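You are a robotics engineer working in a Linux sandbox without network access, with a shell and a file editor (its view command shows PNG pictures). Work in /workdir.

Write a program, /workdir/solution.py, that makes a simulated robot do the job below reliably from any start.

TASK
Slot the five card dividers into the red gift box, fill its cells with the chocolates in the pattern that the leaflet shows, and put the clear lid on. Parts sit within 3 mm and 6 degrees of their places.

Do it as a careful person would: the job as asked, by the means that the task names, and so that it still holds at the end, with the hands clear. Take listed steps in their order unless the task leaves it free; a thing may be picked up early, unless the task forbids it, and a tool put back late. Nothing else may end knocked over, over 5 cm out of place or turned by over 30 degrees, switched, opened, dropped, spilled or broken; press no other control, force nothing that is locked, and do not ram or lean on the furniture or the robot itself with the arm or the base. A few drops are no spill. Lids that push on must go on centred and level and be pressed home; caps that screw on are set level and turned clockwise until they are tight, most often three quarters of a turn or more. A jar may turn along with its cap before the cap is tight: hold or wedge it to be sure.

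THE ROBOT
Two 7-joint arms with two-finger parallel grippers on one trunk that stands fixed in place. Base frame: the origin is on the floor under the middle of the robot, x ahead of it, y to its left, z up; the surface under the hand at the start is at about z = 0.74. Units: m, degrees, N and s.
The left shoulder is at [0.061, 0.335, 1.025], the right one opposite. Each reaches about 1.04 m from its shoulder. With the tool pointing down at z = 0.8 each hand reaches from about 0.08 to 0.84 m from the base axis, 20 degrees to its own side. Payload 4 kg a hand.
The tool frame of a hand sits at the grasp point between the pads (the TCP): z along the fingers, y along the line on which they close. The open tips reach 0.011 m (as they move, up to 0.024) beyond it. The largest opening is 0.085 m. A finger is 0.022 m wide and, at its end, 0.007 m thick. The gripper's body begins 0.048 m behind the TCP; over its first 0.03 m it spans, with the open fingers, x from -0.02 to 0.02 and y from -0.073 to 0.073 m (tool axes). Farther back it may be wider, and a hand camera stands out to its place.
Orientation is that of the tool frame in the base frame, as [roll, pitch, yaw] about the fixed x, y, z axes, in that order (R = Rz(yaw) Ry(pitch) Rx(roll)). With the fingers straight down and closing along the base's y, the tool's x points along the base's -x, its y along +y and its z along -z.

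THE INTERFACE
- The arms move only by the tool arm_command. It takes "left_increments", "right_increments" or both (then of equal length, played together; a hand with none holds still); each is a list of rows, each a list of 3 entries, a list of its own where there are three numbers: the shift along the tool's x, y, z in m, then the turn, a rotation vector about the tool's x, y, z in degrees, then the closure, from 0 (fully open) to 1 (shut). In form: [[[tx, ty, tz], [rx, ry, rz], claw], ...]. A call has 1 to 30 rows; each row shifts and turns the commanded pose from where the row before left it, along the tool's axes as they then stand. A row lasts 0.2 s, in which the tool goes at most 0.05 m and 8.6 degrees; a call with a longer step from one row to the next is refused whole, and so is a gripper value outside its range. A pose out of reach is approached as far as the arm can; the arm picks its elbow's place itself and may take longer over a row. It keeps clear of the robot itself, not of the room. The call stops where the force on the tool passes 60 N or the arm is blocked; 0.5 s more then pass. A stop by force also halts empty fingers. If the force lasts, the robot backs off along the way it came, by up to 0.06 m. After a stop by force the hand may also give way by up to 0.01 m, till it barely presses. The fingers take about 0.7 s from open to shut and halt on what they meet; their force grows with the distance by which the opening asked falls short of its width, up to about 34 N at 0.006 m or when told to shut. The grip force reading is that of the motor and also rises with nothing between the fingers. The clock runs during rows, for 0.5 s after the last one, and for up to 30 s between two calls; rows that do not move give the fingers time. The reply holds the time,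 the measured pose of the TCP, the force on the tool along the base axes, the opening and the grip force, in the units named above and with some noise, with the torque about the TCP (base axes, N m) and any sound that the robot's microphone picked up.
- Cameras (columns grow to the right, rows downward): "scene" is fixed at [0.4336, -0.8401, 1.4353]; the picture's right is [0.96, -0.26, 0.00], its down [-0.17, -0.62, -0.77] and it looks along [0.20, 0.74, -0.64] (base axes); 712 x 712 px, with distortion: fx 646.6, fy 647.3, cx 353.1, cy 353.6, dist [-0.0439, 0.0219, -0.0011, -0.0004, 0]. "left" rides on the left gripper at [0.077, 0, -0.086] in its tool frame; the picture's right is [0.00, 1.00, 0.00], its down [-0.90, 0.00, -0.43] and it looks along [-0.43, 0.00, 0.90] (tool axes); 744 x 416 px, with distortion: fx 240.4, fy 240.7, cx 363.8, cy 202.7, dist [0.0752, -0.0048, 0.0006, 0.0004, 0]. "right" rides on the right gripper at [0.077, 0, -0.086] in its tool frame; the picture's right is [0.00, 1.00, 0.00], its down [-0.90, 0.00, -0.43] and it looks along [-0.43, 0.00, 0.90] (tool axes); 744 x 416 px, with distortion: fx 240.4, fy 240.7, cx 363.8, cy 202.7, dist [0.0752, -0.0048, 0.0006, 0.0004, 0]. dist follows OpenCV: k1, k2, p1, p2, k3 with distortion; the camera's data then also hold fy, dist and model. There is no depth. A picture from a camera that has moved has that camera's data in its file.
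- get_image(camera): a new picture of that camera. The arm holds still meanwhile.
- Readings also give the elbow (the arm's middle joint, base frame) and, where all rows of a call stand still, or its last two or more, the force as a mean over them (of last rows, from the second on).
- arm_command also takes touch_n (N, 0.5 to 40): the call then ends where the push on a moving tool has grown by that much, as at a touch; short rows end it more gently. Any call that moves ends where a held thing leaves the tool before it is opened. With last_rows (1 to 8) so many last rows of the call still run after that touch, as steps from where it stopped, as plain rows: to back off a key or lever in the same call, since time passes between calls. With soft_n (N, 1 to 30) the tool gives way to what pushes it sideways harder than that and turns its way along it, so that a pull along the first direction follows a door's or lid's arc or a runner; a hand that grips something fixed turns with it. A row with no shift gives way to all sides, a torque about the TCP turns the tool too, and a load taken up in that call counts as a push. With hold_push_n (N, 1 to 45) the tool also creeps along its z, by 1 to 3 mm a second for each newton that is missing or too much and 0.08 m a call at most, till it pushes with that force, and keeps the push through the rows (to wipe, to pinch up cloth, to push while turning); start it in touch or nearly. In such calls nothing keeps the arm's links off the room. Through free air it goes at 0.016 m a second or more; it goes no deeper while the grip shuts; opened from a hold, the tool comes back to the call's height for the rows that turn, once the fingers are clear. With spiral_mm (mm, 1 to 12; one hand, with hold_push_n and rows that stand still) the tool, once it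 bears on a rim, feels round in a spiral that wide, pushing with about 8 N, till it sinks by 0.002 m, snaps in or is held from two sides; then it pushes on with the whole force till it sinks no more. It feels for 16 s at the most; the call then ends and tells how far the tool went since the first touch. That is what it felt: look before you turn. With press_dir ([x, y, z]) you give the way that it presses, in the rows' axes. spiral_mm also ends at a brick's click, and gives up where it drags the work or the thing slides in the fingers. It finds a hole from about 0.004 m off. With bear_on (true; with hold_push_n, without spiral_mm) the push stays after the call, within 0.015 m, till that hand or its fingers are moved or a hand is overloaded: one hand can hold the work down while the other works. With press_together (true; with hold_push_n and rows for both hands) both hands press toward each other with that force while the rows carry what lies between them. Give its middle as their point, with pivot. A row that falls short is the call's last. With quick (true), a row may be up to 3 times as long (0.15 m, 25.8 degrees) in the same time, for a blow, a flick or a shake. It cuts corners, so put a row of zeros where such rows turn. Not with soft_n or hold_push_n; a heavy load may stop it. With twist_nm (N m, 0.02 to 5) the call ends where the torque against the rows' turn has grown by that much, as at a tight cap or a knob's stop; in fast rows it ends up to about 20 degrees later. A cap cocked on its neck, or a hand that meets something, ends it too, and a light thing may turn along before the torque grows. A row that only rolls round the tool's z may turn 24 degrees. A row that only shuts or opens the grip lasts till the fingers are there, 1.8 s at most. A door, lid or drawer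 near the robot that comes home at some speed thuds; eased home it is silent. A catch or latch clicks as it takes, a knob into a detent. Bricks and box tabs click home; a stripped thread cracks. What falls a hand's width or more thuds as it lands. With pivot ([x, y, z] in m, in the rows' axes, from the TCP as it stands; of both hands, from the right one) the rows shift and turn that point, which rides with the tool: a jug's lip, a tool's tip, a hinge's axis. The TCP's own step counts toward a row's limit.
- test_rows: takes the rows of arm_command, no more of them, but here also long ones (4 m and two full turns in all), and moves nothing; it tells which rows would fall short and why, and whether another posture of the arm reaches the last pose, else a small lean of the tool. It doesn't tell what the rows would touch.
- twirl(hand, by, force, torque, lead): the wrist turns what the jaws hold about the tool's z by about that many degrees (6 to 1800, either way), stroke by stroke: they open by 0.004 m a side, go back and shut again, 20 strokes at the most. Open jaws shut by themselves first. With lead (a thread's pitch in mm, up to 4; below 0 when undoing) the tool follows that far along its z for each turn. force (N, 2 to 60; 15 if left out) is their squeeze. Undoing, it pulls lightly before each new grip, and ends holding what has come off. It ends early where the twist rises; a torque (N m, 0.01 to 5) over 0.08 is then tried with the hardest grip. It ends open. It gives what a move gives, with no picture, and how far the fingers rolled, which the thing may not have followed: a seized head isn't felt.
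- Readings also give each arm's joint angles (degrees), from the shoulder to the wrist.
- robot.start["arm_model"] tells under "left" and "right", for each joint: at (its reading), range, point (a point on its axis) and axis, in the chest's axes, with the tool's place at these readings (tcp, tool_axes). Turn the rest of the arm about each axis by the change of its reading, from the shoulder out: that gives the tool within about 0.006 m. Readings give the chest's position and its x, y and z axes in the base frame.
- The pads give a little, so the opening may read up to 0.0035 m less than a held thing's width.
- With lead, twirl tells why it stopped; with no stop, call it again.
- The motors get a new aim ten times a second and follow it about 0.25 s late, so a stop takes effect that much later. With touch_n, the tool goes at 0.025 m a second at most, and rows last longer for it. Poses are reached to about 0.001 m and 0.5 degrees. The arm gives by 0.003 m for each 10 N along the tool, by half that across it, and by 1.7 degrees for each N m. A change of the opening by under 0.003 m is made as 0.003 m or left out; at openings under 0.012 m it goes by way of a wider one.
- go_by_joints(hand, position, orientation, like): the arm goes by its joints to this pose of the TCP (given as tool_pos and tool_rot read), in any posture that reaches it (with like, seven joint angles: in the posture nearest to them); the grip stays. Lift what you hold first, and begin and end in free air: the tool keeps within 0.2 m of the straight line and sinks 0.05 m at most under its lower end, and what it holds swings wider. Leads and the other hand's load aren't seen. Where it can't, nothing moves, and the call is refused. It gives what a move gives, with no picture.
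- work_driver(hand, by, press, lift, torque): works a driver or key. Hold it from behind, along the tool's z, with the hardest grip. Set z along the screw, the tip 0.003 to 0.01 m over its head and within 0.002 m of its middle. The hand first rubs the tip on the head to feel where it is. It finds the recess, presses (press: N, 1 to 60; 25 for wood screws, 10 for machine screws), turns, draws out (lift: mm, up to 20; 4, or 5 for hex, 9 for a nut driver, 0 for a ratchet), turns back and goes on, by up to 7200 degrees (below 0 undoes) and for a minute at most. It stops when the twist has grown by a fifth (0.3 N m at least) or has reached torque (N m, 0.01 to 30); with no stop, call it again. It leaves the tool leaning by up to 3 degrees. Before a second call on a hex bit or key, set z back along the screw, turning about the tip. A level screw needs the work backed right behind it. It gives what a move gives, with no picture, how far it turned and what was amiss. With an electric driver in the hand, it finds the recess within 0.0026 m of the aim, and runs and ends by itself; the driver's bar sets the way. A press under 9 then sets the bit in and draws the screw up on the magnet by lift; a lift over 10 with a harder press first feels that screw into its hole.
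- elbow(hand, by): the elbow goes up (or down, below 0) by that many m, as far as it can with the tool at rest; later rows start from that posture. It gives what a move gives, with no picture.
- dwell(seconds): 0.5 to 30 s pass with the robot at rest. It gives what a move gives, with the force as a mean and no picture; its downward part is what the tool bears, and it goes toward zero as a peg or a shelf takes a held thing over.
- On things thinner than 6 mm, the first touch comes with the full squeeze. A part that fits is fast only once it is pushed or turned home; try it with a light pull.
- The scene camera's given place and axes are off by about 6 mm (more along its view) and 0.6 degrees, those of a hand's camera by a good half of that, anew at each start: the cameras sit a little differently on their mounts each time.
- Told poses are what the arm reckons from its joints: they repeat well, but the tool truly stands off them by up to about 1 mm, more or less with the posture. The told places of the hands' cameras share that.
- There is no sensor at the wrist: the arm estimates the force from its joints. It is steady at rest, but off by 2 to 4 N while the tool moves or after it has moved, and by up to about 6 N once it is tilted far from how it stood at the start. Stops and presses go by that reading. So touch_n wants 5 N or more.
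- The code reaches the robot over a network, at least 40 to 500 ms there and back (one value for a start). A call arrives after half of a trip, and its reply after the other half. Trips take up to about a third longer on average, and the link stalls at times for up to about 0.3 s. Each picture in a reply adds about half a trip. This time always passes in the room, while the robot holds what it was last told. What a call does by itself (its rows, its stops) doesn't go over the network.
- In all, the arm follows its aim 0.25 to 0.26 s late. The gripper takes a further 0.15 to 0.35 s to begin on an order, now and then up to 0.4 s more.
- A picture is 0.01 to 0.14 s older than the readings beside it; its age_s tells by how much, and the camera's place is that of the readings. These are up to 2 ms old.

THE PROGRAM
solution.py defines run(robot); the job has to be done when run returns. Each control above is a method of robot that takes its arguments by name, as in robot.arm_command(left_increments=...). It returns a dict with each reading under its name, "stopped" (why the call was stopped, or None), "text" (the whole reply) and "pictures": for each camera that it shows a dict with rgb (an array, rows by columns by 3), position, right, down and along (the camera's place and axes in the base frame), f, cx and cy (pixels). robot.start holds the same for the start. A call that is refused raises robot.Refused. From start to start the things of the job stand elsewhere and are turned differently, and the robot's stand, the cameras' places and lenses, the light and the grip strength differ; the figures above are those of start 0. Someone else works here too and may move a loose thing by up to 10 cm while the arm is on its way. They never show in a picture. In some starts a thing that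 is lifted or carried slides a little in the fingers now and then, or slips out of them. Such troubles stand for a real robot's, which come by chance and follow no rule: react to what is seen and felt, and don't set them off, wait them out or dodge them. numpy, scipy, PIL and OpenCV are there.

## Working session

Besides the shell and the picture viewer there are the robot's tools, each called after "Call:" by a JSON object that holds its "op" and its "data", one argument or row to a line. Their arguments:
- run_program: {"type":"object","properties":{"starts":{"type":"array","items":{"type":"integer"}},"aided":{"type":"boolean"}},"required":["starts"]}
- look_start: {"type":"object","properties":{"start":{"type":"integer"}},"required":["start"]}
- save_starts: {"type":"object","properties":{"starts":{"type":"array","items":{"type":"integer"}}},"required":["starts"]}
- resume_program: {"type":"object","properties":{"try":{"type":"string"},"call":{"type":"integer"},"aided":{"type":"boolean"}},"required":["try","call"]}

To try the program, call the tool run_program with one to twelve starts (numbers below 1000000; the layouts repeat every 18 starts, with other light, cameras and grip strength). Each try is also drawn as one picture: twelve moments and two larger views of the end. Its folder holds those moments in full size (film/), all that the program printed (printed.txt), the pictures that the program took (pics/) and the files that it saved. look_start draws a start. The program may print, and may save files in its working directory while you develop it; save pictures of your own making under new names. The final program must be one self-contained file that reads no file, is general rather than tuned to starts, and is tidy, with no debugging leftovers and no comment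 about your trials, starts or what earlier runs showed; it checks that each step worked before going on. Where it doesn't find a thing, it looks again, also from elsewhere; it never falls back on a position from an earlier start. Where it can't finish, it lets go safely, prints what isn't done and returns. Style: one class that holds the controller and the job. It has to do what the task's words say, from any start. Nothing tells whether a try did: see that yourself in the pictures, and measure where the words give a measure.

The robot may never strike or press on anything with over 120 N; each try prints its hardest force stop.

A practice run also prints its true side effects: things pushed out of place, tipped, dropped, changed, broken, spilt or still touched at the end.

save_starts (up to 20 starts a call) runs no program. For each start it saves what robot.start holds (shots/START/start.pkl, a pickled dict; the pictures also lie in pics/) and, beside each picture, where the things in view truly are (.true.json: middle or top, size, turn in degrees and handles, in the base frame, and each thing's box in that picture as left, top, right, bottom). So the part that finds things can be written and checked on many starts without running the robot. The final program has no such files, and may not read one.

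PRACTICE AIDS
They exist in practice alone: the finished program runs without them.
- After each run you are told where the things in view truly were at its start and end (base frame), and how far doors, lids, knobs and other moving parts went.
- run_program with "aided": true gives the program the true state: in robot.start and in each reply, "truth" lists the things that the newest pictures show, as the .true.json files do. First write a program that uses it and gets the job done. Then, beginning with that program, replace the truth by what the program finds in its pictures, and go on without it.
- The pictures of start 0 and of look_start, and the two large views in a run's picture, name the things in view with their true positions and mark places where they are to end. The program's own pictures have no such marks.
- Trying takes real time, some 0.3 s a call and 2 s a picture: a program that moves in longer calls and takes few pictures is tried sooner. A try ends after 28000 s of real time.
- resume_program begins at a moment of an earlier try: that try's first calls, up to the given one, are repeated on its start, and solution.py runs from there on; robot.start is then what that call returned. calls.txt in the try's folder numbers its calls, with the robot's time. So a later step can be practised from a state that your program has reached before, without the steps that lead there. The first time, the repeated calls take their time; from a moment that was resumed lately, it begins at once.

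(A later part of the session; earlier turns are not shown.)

```bash
cd /workdir; wc -l src/*.py; cat src/h_job.py | sed -n 1,420p
```

```text
   71 src/a_head.py
  143 src/b_view.py
  110 src/c_box.py
  175 src/d_choc.py
  127 src/e_bars.py
   65 src/f_leaflet.py
   95 src/g_plan.py
  779 src/h_job.py
 1565 total
# ---------------------------------------------------------------- the job

HOVER = TABLE + 0.10
PARK = {'left': (0.28, 0.52, 1.02, 200, 0), 'right': (0.28, -0.52, 1.02, -200, 0)}
SURVEY = {'left': [(0.40, 0.15, 1.02, 10, 0), (0.55, 0.08, 1.02, 0, 0), (0.66, 0.28, 1.02, 20, 5)],
          'right': [(0.40, -0.18, 1.02, -10, 0), (0.55, -0.2, 1.02, -15, 0), (0.66, -0.2, 1.0, -15, 10)]}
READING = [(0.70, y, z, -20, 25) for y, z in ((-0.32, 0.95), (-0.45, 0.95), (-0.2, 0.95), (-0.32, 1.0))]
PINCH, WIDE = 0.026, 0.044    # the opening on a chocolate, and on the way down to it
SQUEEZE = 0.022    # the opening asked for: it holds every kind, and dents none
TIPS_UNDER_MIDDLE = {'dark': 0.003, 'pink': 0.004, 'white': 0.005, 'gold': 0.003}
PLAY = 0.003    # between each finger and a chocolate that they straddle
MEETING = (0.47, 0.0, 0.93)    # where one hand passes a divider to the other


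class GiftBoxJob:
    """Drives one arm at a time through the job, and looks before and after every step."""

    def __init__(self, robot):
        self.robot = robot
        self.reading = robot.start
        self.hand = 'right'
        self.claw = {hand: 0.0 for hand in SIDE}
        self.mount = {}
        self.surveys = {}
        self.tried = []    # places that have been dealt with since the surveys were made
        self.box = self.leaflet = None
        self.rest = None    # where the last divider or the lid was taken from
        self.lost_at = None    # where a thing last left the fingers
        self.seated = []
        self.pushes = [0] * len(CELLS)
        self.to_do = ['the dividers', 'the chocolates', 'the lid']

    # ------------------------------------------------------------ moving

    def command(self, rows, **options):
        """Plays the rows on the working hand; tells why they were stopped, if they were."""
        for first in range(0, len(rows), 30):
            self.reading = self.robot.arm_command(**{self.hand + '_increments': rows[first:first + 30]}, **options)
            if 'held thing' in (self.reading['stopped'] or ''):
                self.lost_at = self.read('tool_pos')
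            if self.reading['stopped']:
                break
        return self.reading['stopped']

    def read(self, name):
        return np.array(self.reading[f'{self.hand}_{name}'])

    def axes(self):
        return Rotation.from_euler('xyz', self.read('tool_rot'), degrees=True).as_matrix()

    def pose(self):
        place, axes = self.read('tool_pos'), self.axes()
        roll = self.read('joint angles')[[4, 6]].sum()
        wound = yaw_of(place - SHOULDER[self.hand]) + SIDE[self.hand] * (180 - roll)
        yaw = wound + wrap(yaw_of(axes[:, 1]) - 90 - wound)
        return np.array([*place, yaw, np.degrees(np.arctan2(-axes[2, 0], -axes[2, 2]))])

    def move(self, goal, step=0.045):
        """Goes straight to the goal, also when a slip of the held thing ends a call on the way."""
        for _ in range(3):
            stop = self.command(way_rows(self.hand, self.pose(), self.axes(), goal, self.claw[self.hand], step))
            if not stop:
                return
            if 'held thing' not in stop:
                raise RuntimeError('the arm met something on its way')

    def shift(self, by, step=0.045, **options):
        """Moves by this much in the base frame, without turning."""
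        count = int(np.linalg.norm(by) / step) + 1
        row = [(np.array(by) @ self.axes() / count).tolist(), [0, 0, 0], self.claw[self.hand]]
        return self.command([row] * count, **options)

    def turn_to(self, axes):
        """Turns the hand on the spot, by the shortest way."""
        for _ in range(2):
            turn = Rotation.from_matrix(self.axes().T @ axes).as_rotvec(degrees=True)
            count = int(np.linalg.norm(turn) / 8) + 1
            self.command([[[0, 0, 0], (turn / count).tolist(), self.claw[self.hand]]] * count)

    def rise(self):
        for _ in range(3):
            if self.pose()[2] > HOVER - 0.012 or not self.shift(UP * (HOVER - self.pose()[2]), step=0.02):
                return

    def unflip(self):
        """Brings a wrist that a steep lean has flipped over back to its usual posture."""
        self.rise()
        self.move(np.array([0.45, 0.05 * SIDE[self.hand], 1.0, self.pose()[3], 0]))
        with suppress(self.robot.Refused):
            self.reading = self.robot.go_by_joints(hand=self.hand, position=[0.45, 0.25 * SIDE[self.hand], 1.0],
                                                   orientation=[180, 0, 0], like=[0, 35, 0, 90, 0, 55, 0])

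    def travel(self, goal):
        """Goes to the goal by way of a height at which nothing is in the way."""
        if self.read('joint angles')[5] < 0 and abs(goal[4]) < 25 and self.pose()[2] > HOVER - 0.015:
            self.unflip()
        if np.linalg.norm((goal - self.pose())[:2]) > 0.012 or np.abs(goal - self.pose())[3:].max() > 12:
            self.rise()
            self.move(raised(goal, HOVER))
            if goal[2] >= HOVER:
                return
        self.move(goal)

    def reach_over(self, pose, height):
        """Goes to this height over a pose, as exactly as may be; false if the arm does not get there."""
        goal = raised(pose, pose[2] + height)
        for _ in range(4):
            miss = abs(goal - self.pose())
            if miss[:2].max() < 0.00055 and miss[2] < 0.003 and miss[3:].max() < 0.35:
                return True
            self.travel(goal)
        miss = abs(goal - self.pose())
        return miss[:3].max() < 0.004 and miss[3:].max() < 3

    def lower(self, z, force=6, step=0.004):
        """Goes down to z; true if a touch stops the hand first. An early touch has to be felt twice."""
        for _ in range(2):
            stop = self.shift(UP * (z - self.pose()[2]), step=step, touch_n=force)
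            if self.pose()[2] < z + 0.005:
                break
        return bool(stop)

    def jaws(self, opening):
        claw = float(np.clip(1 - opening / FULL_OPENING, 0, 1))
        if claw != self.claw[self.hand]:
            self.claw[self.hand] = claw
            self.command([[[0, 0, 0], [0, 0, 0], claw]])

    def holds(self, width):
        squeezing = self.read('opening') > FULL_OPENING * (1 - self.claw[self.hand]) + 0.001
        return squeezing and max(width - 0.006, width / 2) < self.read('opening') < width + 0.008

    def park(self):
        self.travel(np.array(PARK[self.hand], float))

    def use(self, hand):
        """Makes this the working hand, with the other out of its way and its camera calibrated."""
        if hand != self.hand:
            self.park()
            self.hand = hand
        if hand not in self.mount:
            self.calibrate()

    # ------------------------------------------------------------ looking

    def look(self, pose=None):
        if pose is not None:
            self.travel(np.array(pose, float))
        picture = self.robot.get_image(camera=self.hand)['pictures'][self.hand]
        return make_view(picture, self.read('tool_pos'), self.axes(), self.read('opening'),
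                         self.mount.get(self.hand, np.zeros(6)))

    def survey(self, offset=0.0):
        """Takes new pictures of the working hand's side of the table."""
        self.surveys[self.hand] = [self.look(np.add(pose, [offset, offset, 0, 0, 0])) for pose in SURVEY[self.hand]]
        self.tried = [place for place in self.tried if place[1] * SIDE[self.hand] < -0.1]
        return self.surveys[self.hand]

    def overview(self):
        return [view for views in self.surveys.values() for view in views]

    def search(self, spot, side, hint):
        """Yields the hint, then what spot(views) finds; surveys anew, from elsewhere, when that runs out."""
        if hint is not None:
            yield hint
        for hand, offset in ((None, 0), (side, 0.02), (OTHER[side], 0.02), (side, -0.05)):
            if hand:
                self.use(hand)
                self.jaws(FULL_OPENING)
                self.survey(offset)
            for place in spot(self.overview()):
                known = any(np.linalg.norm(place[:2] - old[:2]) < 0.016 for old in self.tried)
                if not (known or self.leaflet and behind_sheet(self.leaflet, place[:3])):
                    self.tried.append(place[:3])
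                    yield place

    def calibrate(self):
        """Finds the box, and from three views of it how the working hand's camera sits on its mount."""
        for offset in (0.0, 0.03, -0.05, 0.0):
            box = rough_box(self.survey(offset))
            box = self.box if box is None else box
            if box is None:
                continue
            bearing = yaw_of(box[:3] - SHOULDER[self.hand])
            yaws = bearing + SIDE[self.hand] * np.array([30, 105, 180])
            views = [self.look([*(box[:3] + 0.03 * heading(yaw) + 0.11 * UP), yaw, 0]) for yaw in yaws]
            box, mount = fit_mount(views, box)
            if box is not None:
                self.mount[self.hand] = mount
                self.keep_box(box)
                for view in self.surveys[self.hand]:
                    set_mount(view, mount)
                return
        raise RuntimeError('the box was not found')

    def keep_box(self, box):
        if self.box is not None:
            box[3] = self.box[3] + wrap(box[3] - self.box[3], 180)
        self.box = box

    def see_box(self, view):
        """Brings the box's pose up to date; false if it took more than this picture to find it."""
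        for reaches in ((12, 6, 3, 2), (3, 2)):
            box = fit_box(view, self.box, reaches)
            if box is not None:
                self.keep_box(box)
                return True
        for offset in (None, 0.0, 0.04):
            box = rough_box([view] if offset is None else self.survey(offset))
            if box is not None:
                view = self.look(np.array([*box[:2], HOVER, *self.view_of(box[:3])[3:]]))
                box = fit_box(view, box, (20, 12, 6, 3, 2))
            if box is not None:
                self.keep_box(box)
                return False
        raise RuntimeError('the box was lost from sight')

    def approach(self, pose):
        """Stops just above a pose over the box; gives it trued to the box as seen from there, or None."""
        before = self.box
        self.travel(raised(pose, pose[2] + 0.025))
        if not self.see_box(self.look()):
            return None
        error = in_box(self.box, (pose[:3] - before[:3]) @ turned(before[3])) - pose[:3]
        pose = pose + [*error[:2], 0, 0, 0]
        return pose if np.linalg.norm(error) < 0.008 and self.reach_over(pose, 0.025) else None

    def stance(self, point, hand=None):
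        """The most upright way to put the fingertips at a point, turning the hand as little as may be."""
        hand = hand or self.hand
        now = self.pose()[3] if hand == self.hand else PARK[hand][3]
        for tilt in sorted(range(-35, 26, 5), key=abs):
            poses = [reachable(hand, hand_pose(point, now + turn, tilt, PINCH)) for turn in range(0, 360, 15)]
            if poses := [pose for pose in poses if pose is not None]:
                return min(poses, key=lambda pose: abs(pose[3] - now))
        return None

    def view_of(self, point):
        """A pose that has the camera about straight over a point."""
        pose = self.stance(point)
        yaw, tilt = self.pose()[3:] if pose is None else pose[3:]
        camera = tool_axes(yaw, tilt) @ [0.077, 0, -0.086]
        return np.array([*(point - camera * np.clip(1 + tilt / 30, 0, 1))[:2], HOVER, yaw, tilt])

    def read_pattern(self):
        self.use('right')
        self.jaws(FULL_OPENING)
        readings = [read_leaflet(view) for view in self.surveys['right']]
        for pose in READING:
            self.leaflet = read_leaflet(self.look(pose))
            if self.leaflet and any(other and other.pattern == self.leaflet.pattern for other in readings):
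                return
            readings.append(self.leaflet)
        raise RuntimeError('the leaflet could not be read')

    # ------------------------------------------------------------ dividers and lid

    def slot_pose(self, bar, slot):
        x, y, yaw = slot
        return np.append(in_box(self.box, [x, y, bar.seat]), self.box[3] + yaw)

    def bar_grip(self, bar, pose, slot, hands=tuple(SIDE)):
        """The hand and pose that can take a bar from where it stands to its slot with the least lean."""
        goal, grips = self.slot_pose(bar, slot), []
        for hand, tilt, turn in product(hands, range(-36, 31, 3), range(0, 360, 15 if bar is RIBBON else 180)):
            down = UP * (bar.bite - corner_drop(tilt) * (1 if bar is RIBBON else 0.6))
            pick = reachable(hand, hand_pose(pose[:3] - down, pose[3] + turn, tilt, bar.jaws[1]))
            if pick is None:
                continue
            for flip in (0, 180):
                put = reachable(hand, hand_pose(goal[:3] - down, goal[3] + turn + flip, tilt, bar.jaws[1]))
                if put is not None:
                    cost = abs(tilt) + 8 * (hand != self.hand) + abs(wrap(turn, 90)) / 10 + abs(put[3] - pick[3]) / 100
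                    grips.append((cost, hand, pick))
        return min(grips, key=lambda grip: grip[0])[1:] if grips else (None, None)

    def take_bar(self, bar, slot, hint):
        """Finds a bar and grips it; gives the hand's pose in the bar's frame, or None."""
        def spot(views):
            return [pose for pose in rough_bars(views, bar) if bar is RIBBON or beyond(self.box, BOX_OUTSIDE, pose) > 0]

        for pose in self.search(spot, 'left', hint):
            for reach in (0.012, 0.005, 0.005, 0.005):
                hand, grip = self.bar_grip(bar, pose, slot)
                if hand is None:
                    break
                self.use(hand)
                self.jaws(FULL_OPENING)
                view = self.look(backed(grip, bar.stand_off))
                seen = trace_bar(view, bar, pose, reach)
                note('lying', bar.name, seen and seen.pose * [1e3, 1e3, 1e3, 1], seen and seen.whole, seen and seen.excess * 1e3)
                if not seen or seen.whole and abs(seen.excess) > 0.027:
                    break
                if seen.whole and abs(seen.excess) > 0.007:    # it is higher or lower than was thought
                    seen.pose[:3] += (view.eye - seen.pose[:3]) * seen.excess / (bar.length + seen.excess)
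                moved, pose = np.linalg.norm((seen.pose - pose)[:3]), seen.pose
                if moved < 0.004 and (hold := self.grip_bar(bar, pose, slot, bar.jaws[0])) is not None:
                    self.rest = pose
                    return hold
        return None

    def grip_bar(self, bar, pose, slot, opening):
        """Closes on the bar at this pose; gives the hand's pose in the bar's frame, or None."""
        grip = self.bar_grip(bar, pose, slot, [self.hand])[1]
        if grip is None:
            return None
        self.jaws(opening)
        if self.reach_over(grip, 0.025) and self.lower(grip[2]):
            note('touch', (self.pose()[2] - grip[2]) * 1e3)
            self.shift(UP * 0.002)
        if self.pose()[2] < grip[2] + 0.005:
            self.jaws(0)
            note('bite', bar.name, self.read('opening') * 1e3, grip)
            if self.holds(bar.jaws[1]):
                return np.append((self.pose()[:3] - pose[:3]) @ turned(pose[3]), self.pose()[3:] - [pose[3], 0])
            self.jaws(opening)
        self.shift(UP * 0.06)
        return None

    def without_seated(self, views):
        """The pictures, with the dividers that are in their slots left out."""
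        for view, (bar, slot) in product(views, self.seated):
            corners = product((-bar.length / 2, bar.length / 2), (-0.003, 0.003), (-bar.depth, 0.001))
            hide(view, in_box(self.slot_pose(bar, slot), list(corners)))
        return views

    def take_stray(self, bar, slot, offset):
        """Picks up a divider that has fallen; gives the hand's pose in its frame, or None."""
        self.jaws(FULL_OPENING)
        for pose in rough_strays(self.without_seated(self.survey(offset)), bar, self.lost_at):
            hand, over = self.bar_grip(bar, pose, slot)
            if hand is None:
                continue
            self.use(hand)
            self.jaws(FULL_OPENING)
            views = [self.look(backed(over, 0.085) + [*(side * heading(over[3] + 90)), 0, 0])
                     for side in (0.06, 0, -0.06)]
            card = fit_stray(self.without_seated(views), bar, pose)
            if card:
                self.lost_at = card.middle
                return (self.take_by_faces if card.top[2] > 0.6 else self.take_by_edges)(bar, slot, card)
        return None

    def take_by_faces(self, bar, slot, card):
        """Grips a divider that stands askew; the fingers right it, but its slope stays."""
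        top = card.middle + card.top * [0.25, 0.25, 0.5] * bar.depth
        lean = np.linalg.norm(card.top[:2])
        hold = self.grip_bar(bar, np.append(top, yaw_of(card.along)), slot, bar.jaws[0] + lean * bar.depth)
        if hold is not None:
            slope = np.degrees(np.arcsin(card.along[2]))
            hold[:3] = Rotation.from_euler('y', slope, degrees=True).apply(hold[:3])
            hold[2] -= bar.depth * (1 - card.top[2])
            hold[4] -= slope * heading(hold[3])[0]
        return hold

    def take_by_edges(self, bar, slot, card):
        """Grips a divider that lies flat by its edges, near an end, and passes it to the other hand."""
        arm, width, grips = bar.length / 2 - 0.014, bar.depth * np.linalg.norm(card.top[:2]), []
        for hand, way in product(SIDE, (card.along, -card.along)):
            tips = card.middle - way * arm - UP * (0.005 + abs(card.top[2]) * bar.depth / 2)
            poses = [reachable(hand, hand_pose(tips, yaw_of(way), tilt, width))
                     for tilt in sorted(range(-30, 31, 3), key=abs)]
            if self.bar_grip(bar, np.array([*MEETING, 0]), slot, [OTHER[hand]])[0]:
                grips += [(hand, pose) for pose in poses if pose is not None][:1]
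        for hand, grip in sorted(grips, key=lambda grip: abs(grip[1][4]) + 8 * (grip[0] != self.hand)):
            self.use(hand)
            self.jaws(bar.depth + 0.008)
            shallow = self.reach_over(grip, 0.03) and self.lower(grip[2], step=0.002)
            note('edge height', (self.pose()[2] - grip[2]) * 1e3, grip, shallow)
            if self.pose()[2] < grip[2] + 0.008 + corner_drop(grip[4]):
                if shallow:    # the fingertips have to bear on the ground, or they climb on the card
                    self.shift(-0.003 * UP)
                self.jaws(width + 0.002)
                self.jaws(width - 0.0018)
                note('edges', self.read('opening') * 1e3, self.read('grasp_force'))
            if self.holds(width):
                on_rack = hand_pose(np.array([-arm, 0, -0.009]), 0, grip[4], width)
                if not shallow or self.rest is None or self.carry_pose(self.rest, on_rack) is None:
                    return self.hand_over(bar, slot, card)
                self.lost_at = self.rest
                self.put_back(bar, on_rack)    # its ends stand out there, for a better grip
                return None
            self.jaws(bar.depth + 0.008)
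            self.rise()
        return None

    def hand_over(self, bar, slot, card):
        """Turns the divider that is held by its edges upright, and takes it with the other hand."""
        giver, pick, hold = self.hand, self.pose(), None
        middle, along, top = np.array([card.middle - pick[:3], card.along, card.top]) @ self.axes()
        self.travel(reachable(giver, np.array([*MEETING, 180, 0])))
        level = Rotation.from_euler('x', -90 * SIDE[giver], degrees=True).as_matrix() @ self.axes()
        spins = (0, -90, -180) if (level @ top)[2] < 0 else (0,)
        frames = [self.axes()] + [level @ turned(spin * SIDE[giver]) for spin in spins]
        for axes in frames[1:]:
            self.turn_to(axes)
        if self.holds(bar.depth):
            place = self.read('tool_pos') + self.axes() @ middle + UP * bar.depth / 2
            pose, self.hand = np.append(place, yaw_of(self.axes() @ along)), OTHER[giver]
            note('meeting', pose, self.reading[giver + '_joint angles'], self.reading[giver + '_elbow'])
            hold = self.grip_bar(bar, pose, slot, 0.03)
            if hold is None:
                self.park()
            self.hand = giver
        if hold is not None:
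            self.jaws(0.035)
            self.shift(-0.18 * self.axes()[:, 2])
        for axes in frames[-2::-1]:
            self.turn_to(axes)
        if hold is not None:
            self.use(OTHER[giver])
        elif self.holds(bar.depth) and self.reach_over(pick, 0.025):
            self.lower(pick[2])
            self.jaws(bar.depth + 0.008)
        return hold

    def carry_pose(self, goal, hold):
        """The hand's pose that has the held bar at the goal, either way round; None if out of reach."""
        poses = [reachable(self.hand, np.array([*in_box(end, hold[:3]), end[3] + hold[3], hold[4]]), 0.012)
                 for end in (goal, goal + [0, 0, 0, 180])]
```

```bash
cd /workdir; sed -n 420,780p src/h_job.py
```

```text
                 for end in (goal, goal + [0, 0, 0, 180])]
        now = self.pose()[3]
        return min((pose for pose in poses if pose is not None), key=lambda pose: abs(pose[3] - now), default=None)

    def line_up(self, bar, slot, hold, nudge):
        """Brings the held bar just over its slot; gives the hand's height when it is home, or None."""
        for looks in range(7):
            goal = self.slot_pose(bar, slot)
            home = self.carry_pose(np.append(in_box(goal, nudge), goal[3]), hold)
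            if home is None:
                return None
            miss = abs(raised(home, home[2] + 0.03) - self.pose())
            if not (self.reach_over(home, 0.03) and self.holds(bar.jaws[1])):
                return None
            if looks and miss[:3].max() < 0.0025 and miss[3] < 1.5:
                return home[2]
            view, hand = self.look(), self.pose()
            frame = np.append(hand[:3] - turned(hand[3] - hold[3]) @ hold[:3], hand[3] - hold[3])
            seen = trace_bar(view, bar, frame, 0.006)
            note('held', bar.name, seen and (seen.pose - frame) * [1e3, 1e3, 1e3, 1], seen and seen.whole, seen and seen.excess * 1e3)
            if seen:
                hold[:3], hold[3] = (hand[:3] - seen.pose[:3]) @ turned(seen.pose[3]), hand[3] - seen.pose[3]
            self.see_box(view)
        return None

    def slot_in(self, bar, slot, hold):
        """Lowers the held bar into its slot and presses it home; false if it will not go in."""
        for aside in (0, 0.0012, -0.0012):
            home = self.line_up(bar, slot, hold, (0, aside, 0))
            if home is None:
                return False
            for slide in (0, 0.002, -0.004):    # an end that has come down on the rim is eased off it
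                if slide:
                    self.shift(UP * 0.006)
                    self.shift(slide * heading(self.slot_pose(bar, slot)[3]), step=0.002)
                self.lower(home - 0.003)
                note('seat', bar.name, (self.pose()[2] - home) * 1e3, self.read('ft_force'))
                if self.pose()[2] < home + 0.0065:
                    self.lower(home - 0.01, bar.press, step=0.001)
                    note('pressed', bar.name, (self.pose()[2] - home) * 1e3, self.read('ft_force'))
                    self.jaws(bar.jaws[0])
                    self.rise()
                    return True
            self.rise()
        return False

    def put_back(self, bar, hold):
        rest = None if self.rest is None else self.carry_pose(self.rest, hold)
        if rest is None or not self.reach_over(rest, 0.03):
            raise RuntimeError(f'the {bar.name} could be neither fitted nor put back')
        self.lower(rest[2] - 0.003)
        self.jaws(max(bar.jaws[0], self.read('opening') + 0.008))
        self.rise()

    def bar_in_place(self, bar, slot):
        """Looks at a slot from above; gives whether its bar sits well, and where a bar is seen there."""
        self.jaws(FULL_OPENING)
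        view = self.look()
        if bar is not RIBBON and not self.see_box(view):    # a lid that is on hides the box's outline
            view = self.look(raised(self.stance(self.slot_pose(bar, slot)[:3]), HOVER))
        goal = self.slot_pose(bar, slot)
        seen = trace_bar(view, bar, goal, 0.008)
        note('after', bar.name, seen and np.append((seen.pose - goal)[:3] @ turned(goal[3]) * 1e3, (seen.pose - goal)[3]), seen and seen.whole, seen and seen.excess * 1e3)
        if seen is None:
            return False, None
        miss = abs(seen.pose - goal)
        return miss[:2].max() < 0.0035 and miss[3] < 3 and seen.excess < 0.007, seen.pose

    def fit_bar(self, bar, slot):
        """Takes a bar and puts it into its slot, until it is seen to sit there."""
        hint = self.lost_at = None
        for attempt in range(12):
            if self.lost_at is None or bar is RIBBON or attempt == 6:
                hold = self.take_bar(bar, slot, hint)
            else:
                hold = self.take_stray(bar, slot, 0.02 * (attempt % 3 - 1))
            hint = None
            if hold is None:
                self.lost_at = self.box if self.lost_at is None else self.lost_at
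                continue
            self.lost_at = self.slot_pose(bar, slot)
            if not self.slot_in(bar, slot, hold) and self.holds(bar.jaws[1]):
                self.put_back(bar, hold)
                hint = self.lost_at = self.rest
                continue
            sits, hint = self.bar_in_place(bar, slot)
            if sits:
                self.seated.append((bar, slot))
                return
        raise RuntimeError(f'the {bar.name} could not be fitted')

    # ------------------------------------------------------------ chocolates

    def lid(self):
        poses = [pose for pose in rough_bars(self.overview(), RIBBON)
                 if beyond(self.box, BOX_FLANGE, pose) > 0.03 and not behind_sheet(self.leaflet, pose[:3])]
        return poses[0] if poses else None

    def hand_for(self, *points):
        """The hand that gets to all these points with the least lean."""
        def cost(hand):
            poses = [self.stance(point, hand) for point in points]
            leans = [60 if pose is None else abs(pose[4]) for pose in poses]
            return max(leans) + 40 * (poses[0] is None) + 8 * (hand != self.hand)
        return min(SIDE, key=cost)

    def examine(self, kind, point):
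        """The chocolate at about this point, from three close pictures; None if there is none."""
        pose = self.stance(point)
        if pose is None:
            return None
        self.jaws(FULL_OPENING)
        views = [self.look(self.view_of(point))]
        pose = backed(pose, HOVER - pose[2])
        views += [self.look(pose + [*(side * heading(pose[3] + 90)), 0, 0]) for side in (0.045, -0.045)]
        chocolate = fit_chocolate(views, kind, point)
        chocolate.views = views
        note('examine', kind, point, chocolate.middle * 1e3, chocolate.axis, chocolate.score)
        on_table = abs(chocolate.middle[2] - TABLE - 0.02) < 0.02 and beyond(self.box, BOX_OUTSIDE, chocolate.middle) > 0.01
        return chocolate if on_table and chocolate.score > LEAST_SCORE[kind] else None

    def find_chocolate(self, kind, cell, hint):
        def spot(views):
            lid = self.lid()
            return [found.middle for found in rough_chocolates(views) if found.kind == kind
                    and beyond(self.box, BOX_OUTSIDE, found.middle) > 0.003
                    and (lid is None or beyond(lid, LID_SIZE, found.middle) > 0)]

        for point in self.search(spot, 'right', hint):
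            self.use(self.hand_for(point, cell))
            if chocolate := self.examine(kind, point):
                return chocolate
        raise LookupError(f'no more {kind} chocolates were found')

    def over_cell(self, cell, tilt, held):
        """The pose from which a chocolate, held at this point of the tool, drops into the cell."""
        now, poses = self.pose()[3], []
        for turn in range(0, 360, 15):
            axes = tool_axes(self.box[3] + turn, tilt)
            z = TABLE + BOX_RIM + 0.0012 - tip_reach(PINCH) * axes[2, 2] + corner_drop(tilt)
            pose = reachable(self.hand, np.array([*(cell - axes @ held)[:2], z, self.box[3] + turn, tilt]))
            if pose is not None:
                poses.append((abs(wrap(turn - 45, 90)) + abs(pose[3] - now) / 12, pose))
        return min(poses, key=lambda found: found[0])[1] if poses else None

    def chocolate_grip(self, chocolate, cell):
        """The pose to take a chocolate in, and the tilt to set it down in if it cannot go straight to its cell."""
        middle, axis, now = chocolate.middle, chocolate.axis, self.pose()[3]
        under = TIPS_UNDER_MIDDLE[chocolate.kind]
        room = room_plan(chocolate.views, middle[2] - under, self.lid())
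        upright, grips = axis[2] > np.cos(np.radians(20)), []
        for tilt in range(-35, 26, 5) if upright else range(-60, 31, 5):
            direct = upright and abs(tilt) <= 20 and self.over_cell(cell, tilt, UP * 0.02) is not None
            for yaw in yaw_of(axis) + np.arange(0, 360, 10):
                axes = tool_axes(yaw, tilt)
                pose = reachable(self.hand, hand_pose(middle + under * axes[:, 2], yaw, tilt, PINCH))
                if pose is None:
                    continue
                put = np.clip(tilt + np.degrees(np.arctan2(axis @ heading(yaw), axis[2])), -62, 30)
                lean = np.degrees(np.arccos(np.clip((tool_axes(yaw, put) @ axes.T @ axis)[2], -1, 1)))
                cost = abs(tilt) / 10 if direct else 2.5 + (abs(tilt) + abs(put)) / 100 + lean / 20
                if lean > 35:
                    cost, put = 7 + abs(tilt) / 30, tilt
                cost += 10 * ramp(abs(axis @ axes[:, 1]), 0.3, 0.6)
                cost += 800 * crowding(room, self.leaflet, pose, hand_shape(WIDE), 0.005) + abs(pose[3] - now) / 300
                grips.append((cost, pose, None if direct else put))
        note('grip', *min(grips, key=lambda grip: grip[0]) if grips else '')
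        return min(grips, key=lambda grip: grip[0])[1:] if grips else (None, None)

    def take_chocolate(self, chocolate, grip, opening=WIDE):
        """Lifts a chocolate; gives the place of its middle in the tool's frame, or None."""
        self.jaws(opening)
        if self.reach_over(grip, 0.03) and self.lower(grip[2]):
            note('touch', (self.pose()[2] - grip[2]) * 1e3)
            self.shift(UP * 0.002)
        if self.pose()[2] < grip[2] + 0.011:
            self.jaws(SQUEEZE)
        held = (chocolate.middle - self.pose()[:3]) @ self.axes() * [1, 0, 1]
        note('gripped', self.read('opening') * 1e3, held * 1e3)
        if not self.holds(PINCH):
            self.jaws(opening)
        self.rise()
        return held if self.holds(PINCH) else None

    def set_down(self, held, tilt, cell):
        """Puts the held chocolate on a free spot from which it is easy to get to its cell."""
        room = room_plan(self.overview(), TABLE + 0.005, self.lid())
        spots = np.dstack([PLAN, np.full(room.shape, TABLE + MIDDLE)])[::12, ::12].reshape(-1, 3)
        spots = spots[(room_at(room, spots) > 0.045) & (beyond(self.box, BOX_FLANGE, spots) > 0.05)]
        bringer, now, shape = self.hand_for(cell), self.pose(), hand_shape(WIDE)
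        spots = spots[abs(np.linalg.norm((spots - SHOULDER[bringer])[:, :2], axis=1) - 0.5) < 0.17]
        for spot in sorted(spots, key=lambda spot: np.linalg.norm(spot - now[:3]) + np.linalg.norm(spot - cell)):
            poses = [reachable(self.hand, np.array([*(spot - tool_axes(yaw, tilt) @ held), yaw, tilt]))
                     for yaw in range(0, 360, 20)]
            poses = [pose for pose in poses if pose is not None and crowding(room, self.leaflet, pose, shape, 0.02) == 0]
            if not poses:
                continue
            pose = min(poses, key=lambda pose: abs(pose[3] - now[3]))
            view = self.look(backed(pose, 0.09))
            if not self.holds(PINCH):
                return None
            rgb, clear = colours_at(view, spot + lattice(0.024, 0.003, np.eye(3)[:2])[:, None])
            note('stage', pose, np.sum(clear * (likeness(rgb, 'wood') < 0.5)), clear.mean())
            if np.sum(clear * (likeness(rgb, 'wood') < 0.5)) < 25 and self.reach_over(pose, 0.025):
                if self.lower(pose[2] - 0.006):
                    note('touch', (self.pose()[2] - pose[2]) * 1e3)
                    self.shift(UP * 0.001)
                self.jaws(WIDE)
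                self.rise()
                return spot
        raise RuntimeError('there is no free spot to set a chocolate down on')

    def drop_in(self, index, held):
        """Lets the held chocolate go just over its cell, unless something is in the way there."""
        for _ in range(4):
            pose = self.over_cell(in_box(self.box, CELLS[index]), round(self.pose()[4] / 5) * 5, held)
            if pose is None or not self.holds(PINCH):
                return
            pose = self.approach(pose)
            if pose is not None and self.holds(PINCH):
                if self.lower(pose[2]):
                    note('touch', (self.pose()[2] - pose[2]) * 1e3)
                    self.shift(UP * 0.0015)
                if self.pose()[2] < pose[2] + 0.004:
                    note('release', index, (self.pose() - pose) * [1e3, 1e3, 1e3, 1, 1], pose[4])
                    self.jaws(self.read('opening') + 0.0025)
                    self.jaws(PINCH + 0.007)
                self.rise()
                return

    def bring(self, index, hint):
        """Brings a chocolate to an empty cell; gives where it is if it got only part of the way."""
        cell = in_box(self.box, CELLS[index])
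        for _ in range(8):
            chocolate = self.find_chocolate(self.leaflet.pattern[index], cell, hint)
            grip, put = self.chocolate_grip(chocolate, cell)
            held = None if grip is None else self.take_chocolate(chocolate, grip)
            hint = None if grip is None else chocolate.middle
            if held is not None and put is not None:
                hint = self.set_down(held, put, cell)
            elif held is not None:
                self.drop_in(index, held)
                return self.set_down(held, grip[4], cell) if self.holds(PINCH) else None
        return hint

    def crown_pose(self, point, across, opening):
        """The pose with the fingertips just clear of the box about a point, closing along the given yaw."""
        self.use(self.hand_for(point))
        corners = point + np.array(list(product((-1, 1), (-1, 1), [0]))) * [opening / 2 + 0.009, 0.012, 0] @ turned(across).T
        floor = BOX_RIM if beyond(self.box, BOX_INSIDE, corners).max() > 0 else LONG.seat
        poses = [reachable(self.hand, hand_pose(np.append(point[:2], TABLE + floor + 0.0013 + corner_drop(tilt)),
                                                across + turn, tilt, opening))
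                 for tilt in range(-30, 26, 3) for turn in (90, -90)]
        now = self.pose()[3]
        return min((pose for pose in poses if pose is not None),
                   key=lambda pose: abs(pose[4]) + abs(pose[3] - now) / 100, default=None)

    def centre(self, chocolate, cell, extra):
        """Straddles the top of a chocolate and pushes it to the middle of its cell, without a squeeze."""
        way = (cell - chocolate.middle) * [1, 1, 0]
        opening = 2 * (girth(chocolate.kind, BOX_RIM - BOX_FLOOR) + PLAY)
        pose = self.crown_pose(chocolate.middle, yaw_of(way), opening)
        self.jaws(opening)
        if pose is not None and (pose := self.approach(pose)) is not None and not self.lower(pose[2]):
            if abs(self.pose()[2] - pose[2]) > 0.0006:
                self.lower(pose[2])
            gap = self.read('opening')
            tips = self.pose()[:3] + tip_reach(gap) * self.axes()[:, 2]
            slack = gap / 2 - girth(chocolate.kind, tips[2] - TABLE - BOX_FLOOR)
            end = pose[:3] + way + (slack + extra) * unit(way)
            note('centre', (self.pose() - pose) * [1e3, 1e3, 1e3, 1, 1], pose[4], (tips[2] - TABLE) * 1e3, slack * 1e3, extra * 1e3)
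            for _ in range(2):
                if (end - self.pose()[:3]) @ unit(way) > 0.0006:
                    self.shift((end - self.pose()[:3]) * [1, 1, 0], step=0.002)
            note('pushed', (self.pose()[:3] - end) * 1e3, self.read('ft_force'))
        self.rise()

    def take_out(self, chocolate, cell, turn):
        """Lifts a chocolate out of a cell by its top, and gives where it was set down."""
        grip = self.crown_pose(chocolate.middle, self.box[3] + turn, 0.033)
        held = None if grip is None else self.take_chocolate(chocolate, grip - [0, 0, 0.002, 0, 0], 0.033)
        return None if held is None else self.set_down(held, grip[4], cell)

    def look_into(self, index):
        """The middle of a cell's floor, and the chocolate that is seen in it."""
        self.jaws(FULL_OPENING)
        for _ in range(4):
            cell = in_box(self.box, CELLS[index])
            view = self.look(self.view_of(cell))
            if self.see_box(view) and np.linalg.norm(in_box(self.box, CELLS[index]) - cell) < 0.015:
                cell = in_box(self.box, CELLS[index])
                return cell, cell_content(view, cell)
        raise RuntimeError('the cells could not be seen')

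    def fill_cell(self, index):
        """Works on a cell till its chocolate stands in the middle of it; true if it did so already."""
        kind, hint, pushed, extra = self.leaflet.pattern[index], None, np.zeros(3), 0.0
        for steps in range(9):
            cell, content = self.look_into(index)
            note('cell', index, kind, content and (content.kind, content.upright), content and (content.middle - cell)[:2] @ turned(self.box[3])[:2, :2] * 1e3)
            off = None if content is None else (content.middle - cell) * [1, 1, 0]
            if content is None:
                hint = self.bring(index, hint)
            elif content.kind != kind or not content.upright:
                spot = self.take_out(content, cell, 90 * steps)
                hint = spot if content.kind == kind else None
            elif np.linalg.norm(off) > 0.002 + 0.0001 * self.pushes[index] + 0.0004 * (steps == 0):
                extra, pushed = np.clip(extra - 0.6 * off @ pushed, -0.0025, 0.0025), -unit(off)
                self.pushes[index] += 1
                self.centre(content, cell, extra)
            else:
                return steps == 0
        return False

    def fill_box(self):
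        """Goes through the cells until a whole round finds nothing left to do."""
        order = sorted(range(len(CELLS)), key=lambda index: list(BODY).index(self.leaflet.pattern[index]))
        for _ in range(4):
            done, trouble = 0, 'the chocolates would not stay in their places'
            for index in order:
                try:
                    done += self.fill_cell(index)
                except LookupError as missing:    # it may turn up in a wrong cell
                    note('NOTFOUND', str(missing))
                    trouble = str(missing)
            if done == len(CELLS):
                return
        raise RuntimeError(trouble)

    # ------------------------------------------------------------ the whole

    def work(self):
        self.use('left')
        for bar, slot in SLOTS:
            self.fit_bar(bar, slot)
        self.to_do.remove('the dividers')
        self.read_pattern()
        self.fill_box()
        self.to_do.remove('the chocolates')
        self.fit_bar(RIBBON, (0, 0, 90))
        self.to_do.remove('the lid')
        self.park()

    def let_go(self):
        """Lowers whatever the working hand holds till it rests, opens, and goes clear."""
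        if self.holds(float(self.read('opening'))):
            self.lower(TABLE + 0.026)
            self.jaws(self.read('opening') + 0.01)
        self.rise()
        self.park()


def run(robot):
    job = GiftBoxJob(robot)
    try:
        job.work()
    except (RuntimeError, robot.Refused) as trouble:
        print(f"Not done: {', '.join(job.to_do) or 'moving the hand clear'}, because {trouble}.")
        with suppress(RuntimeError, robot.Refused):
            job.let_go()
```

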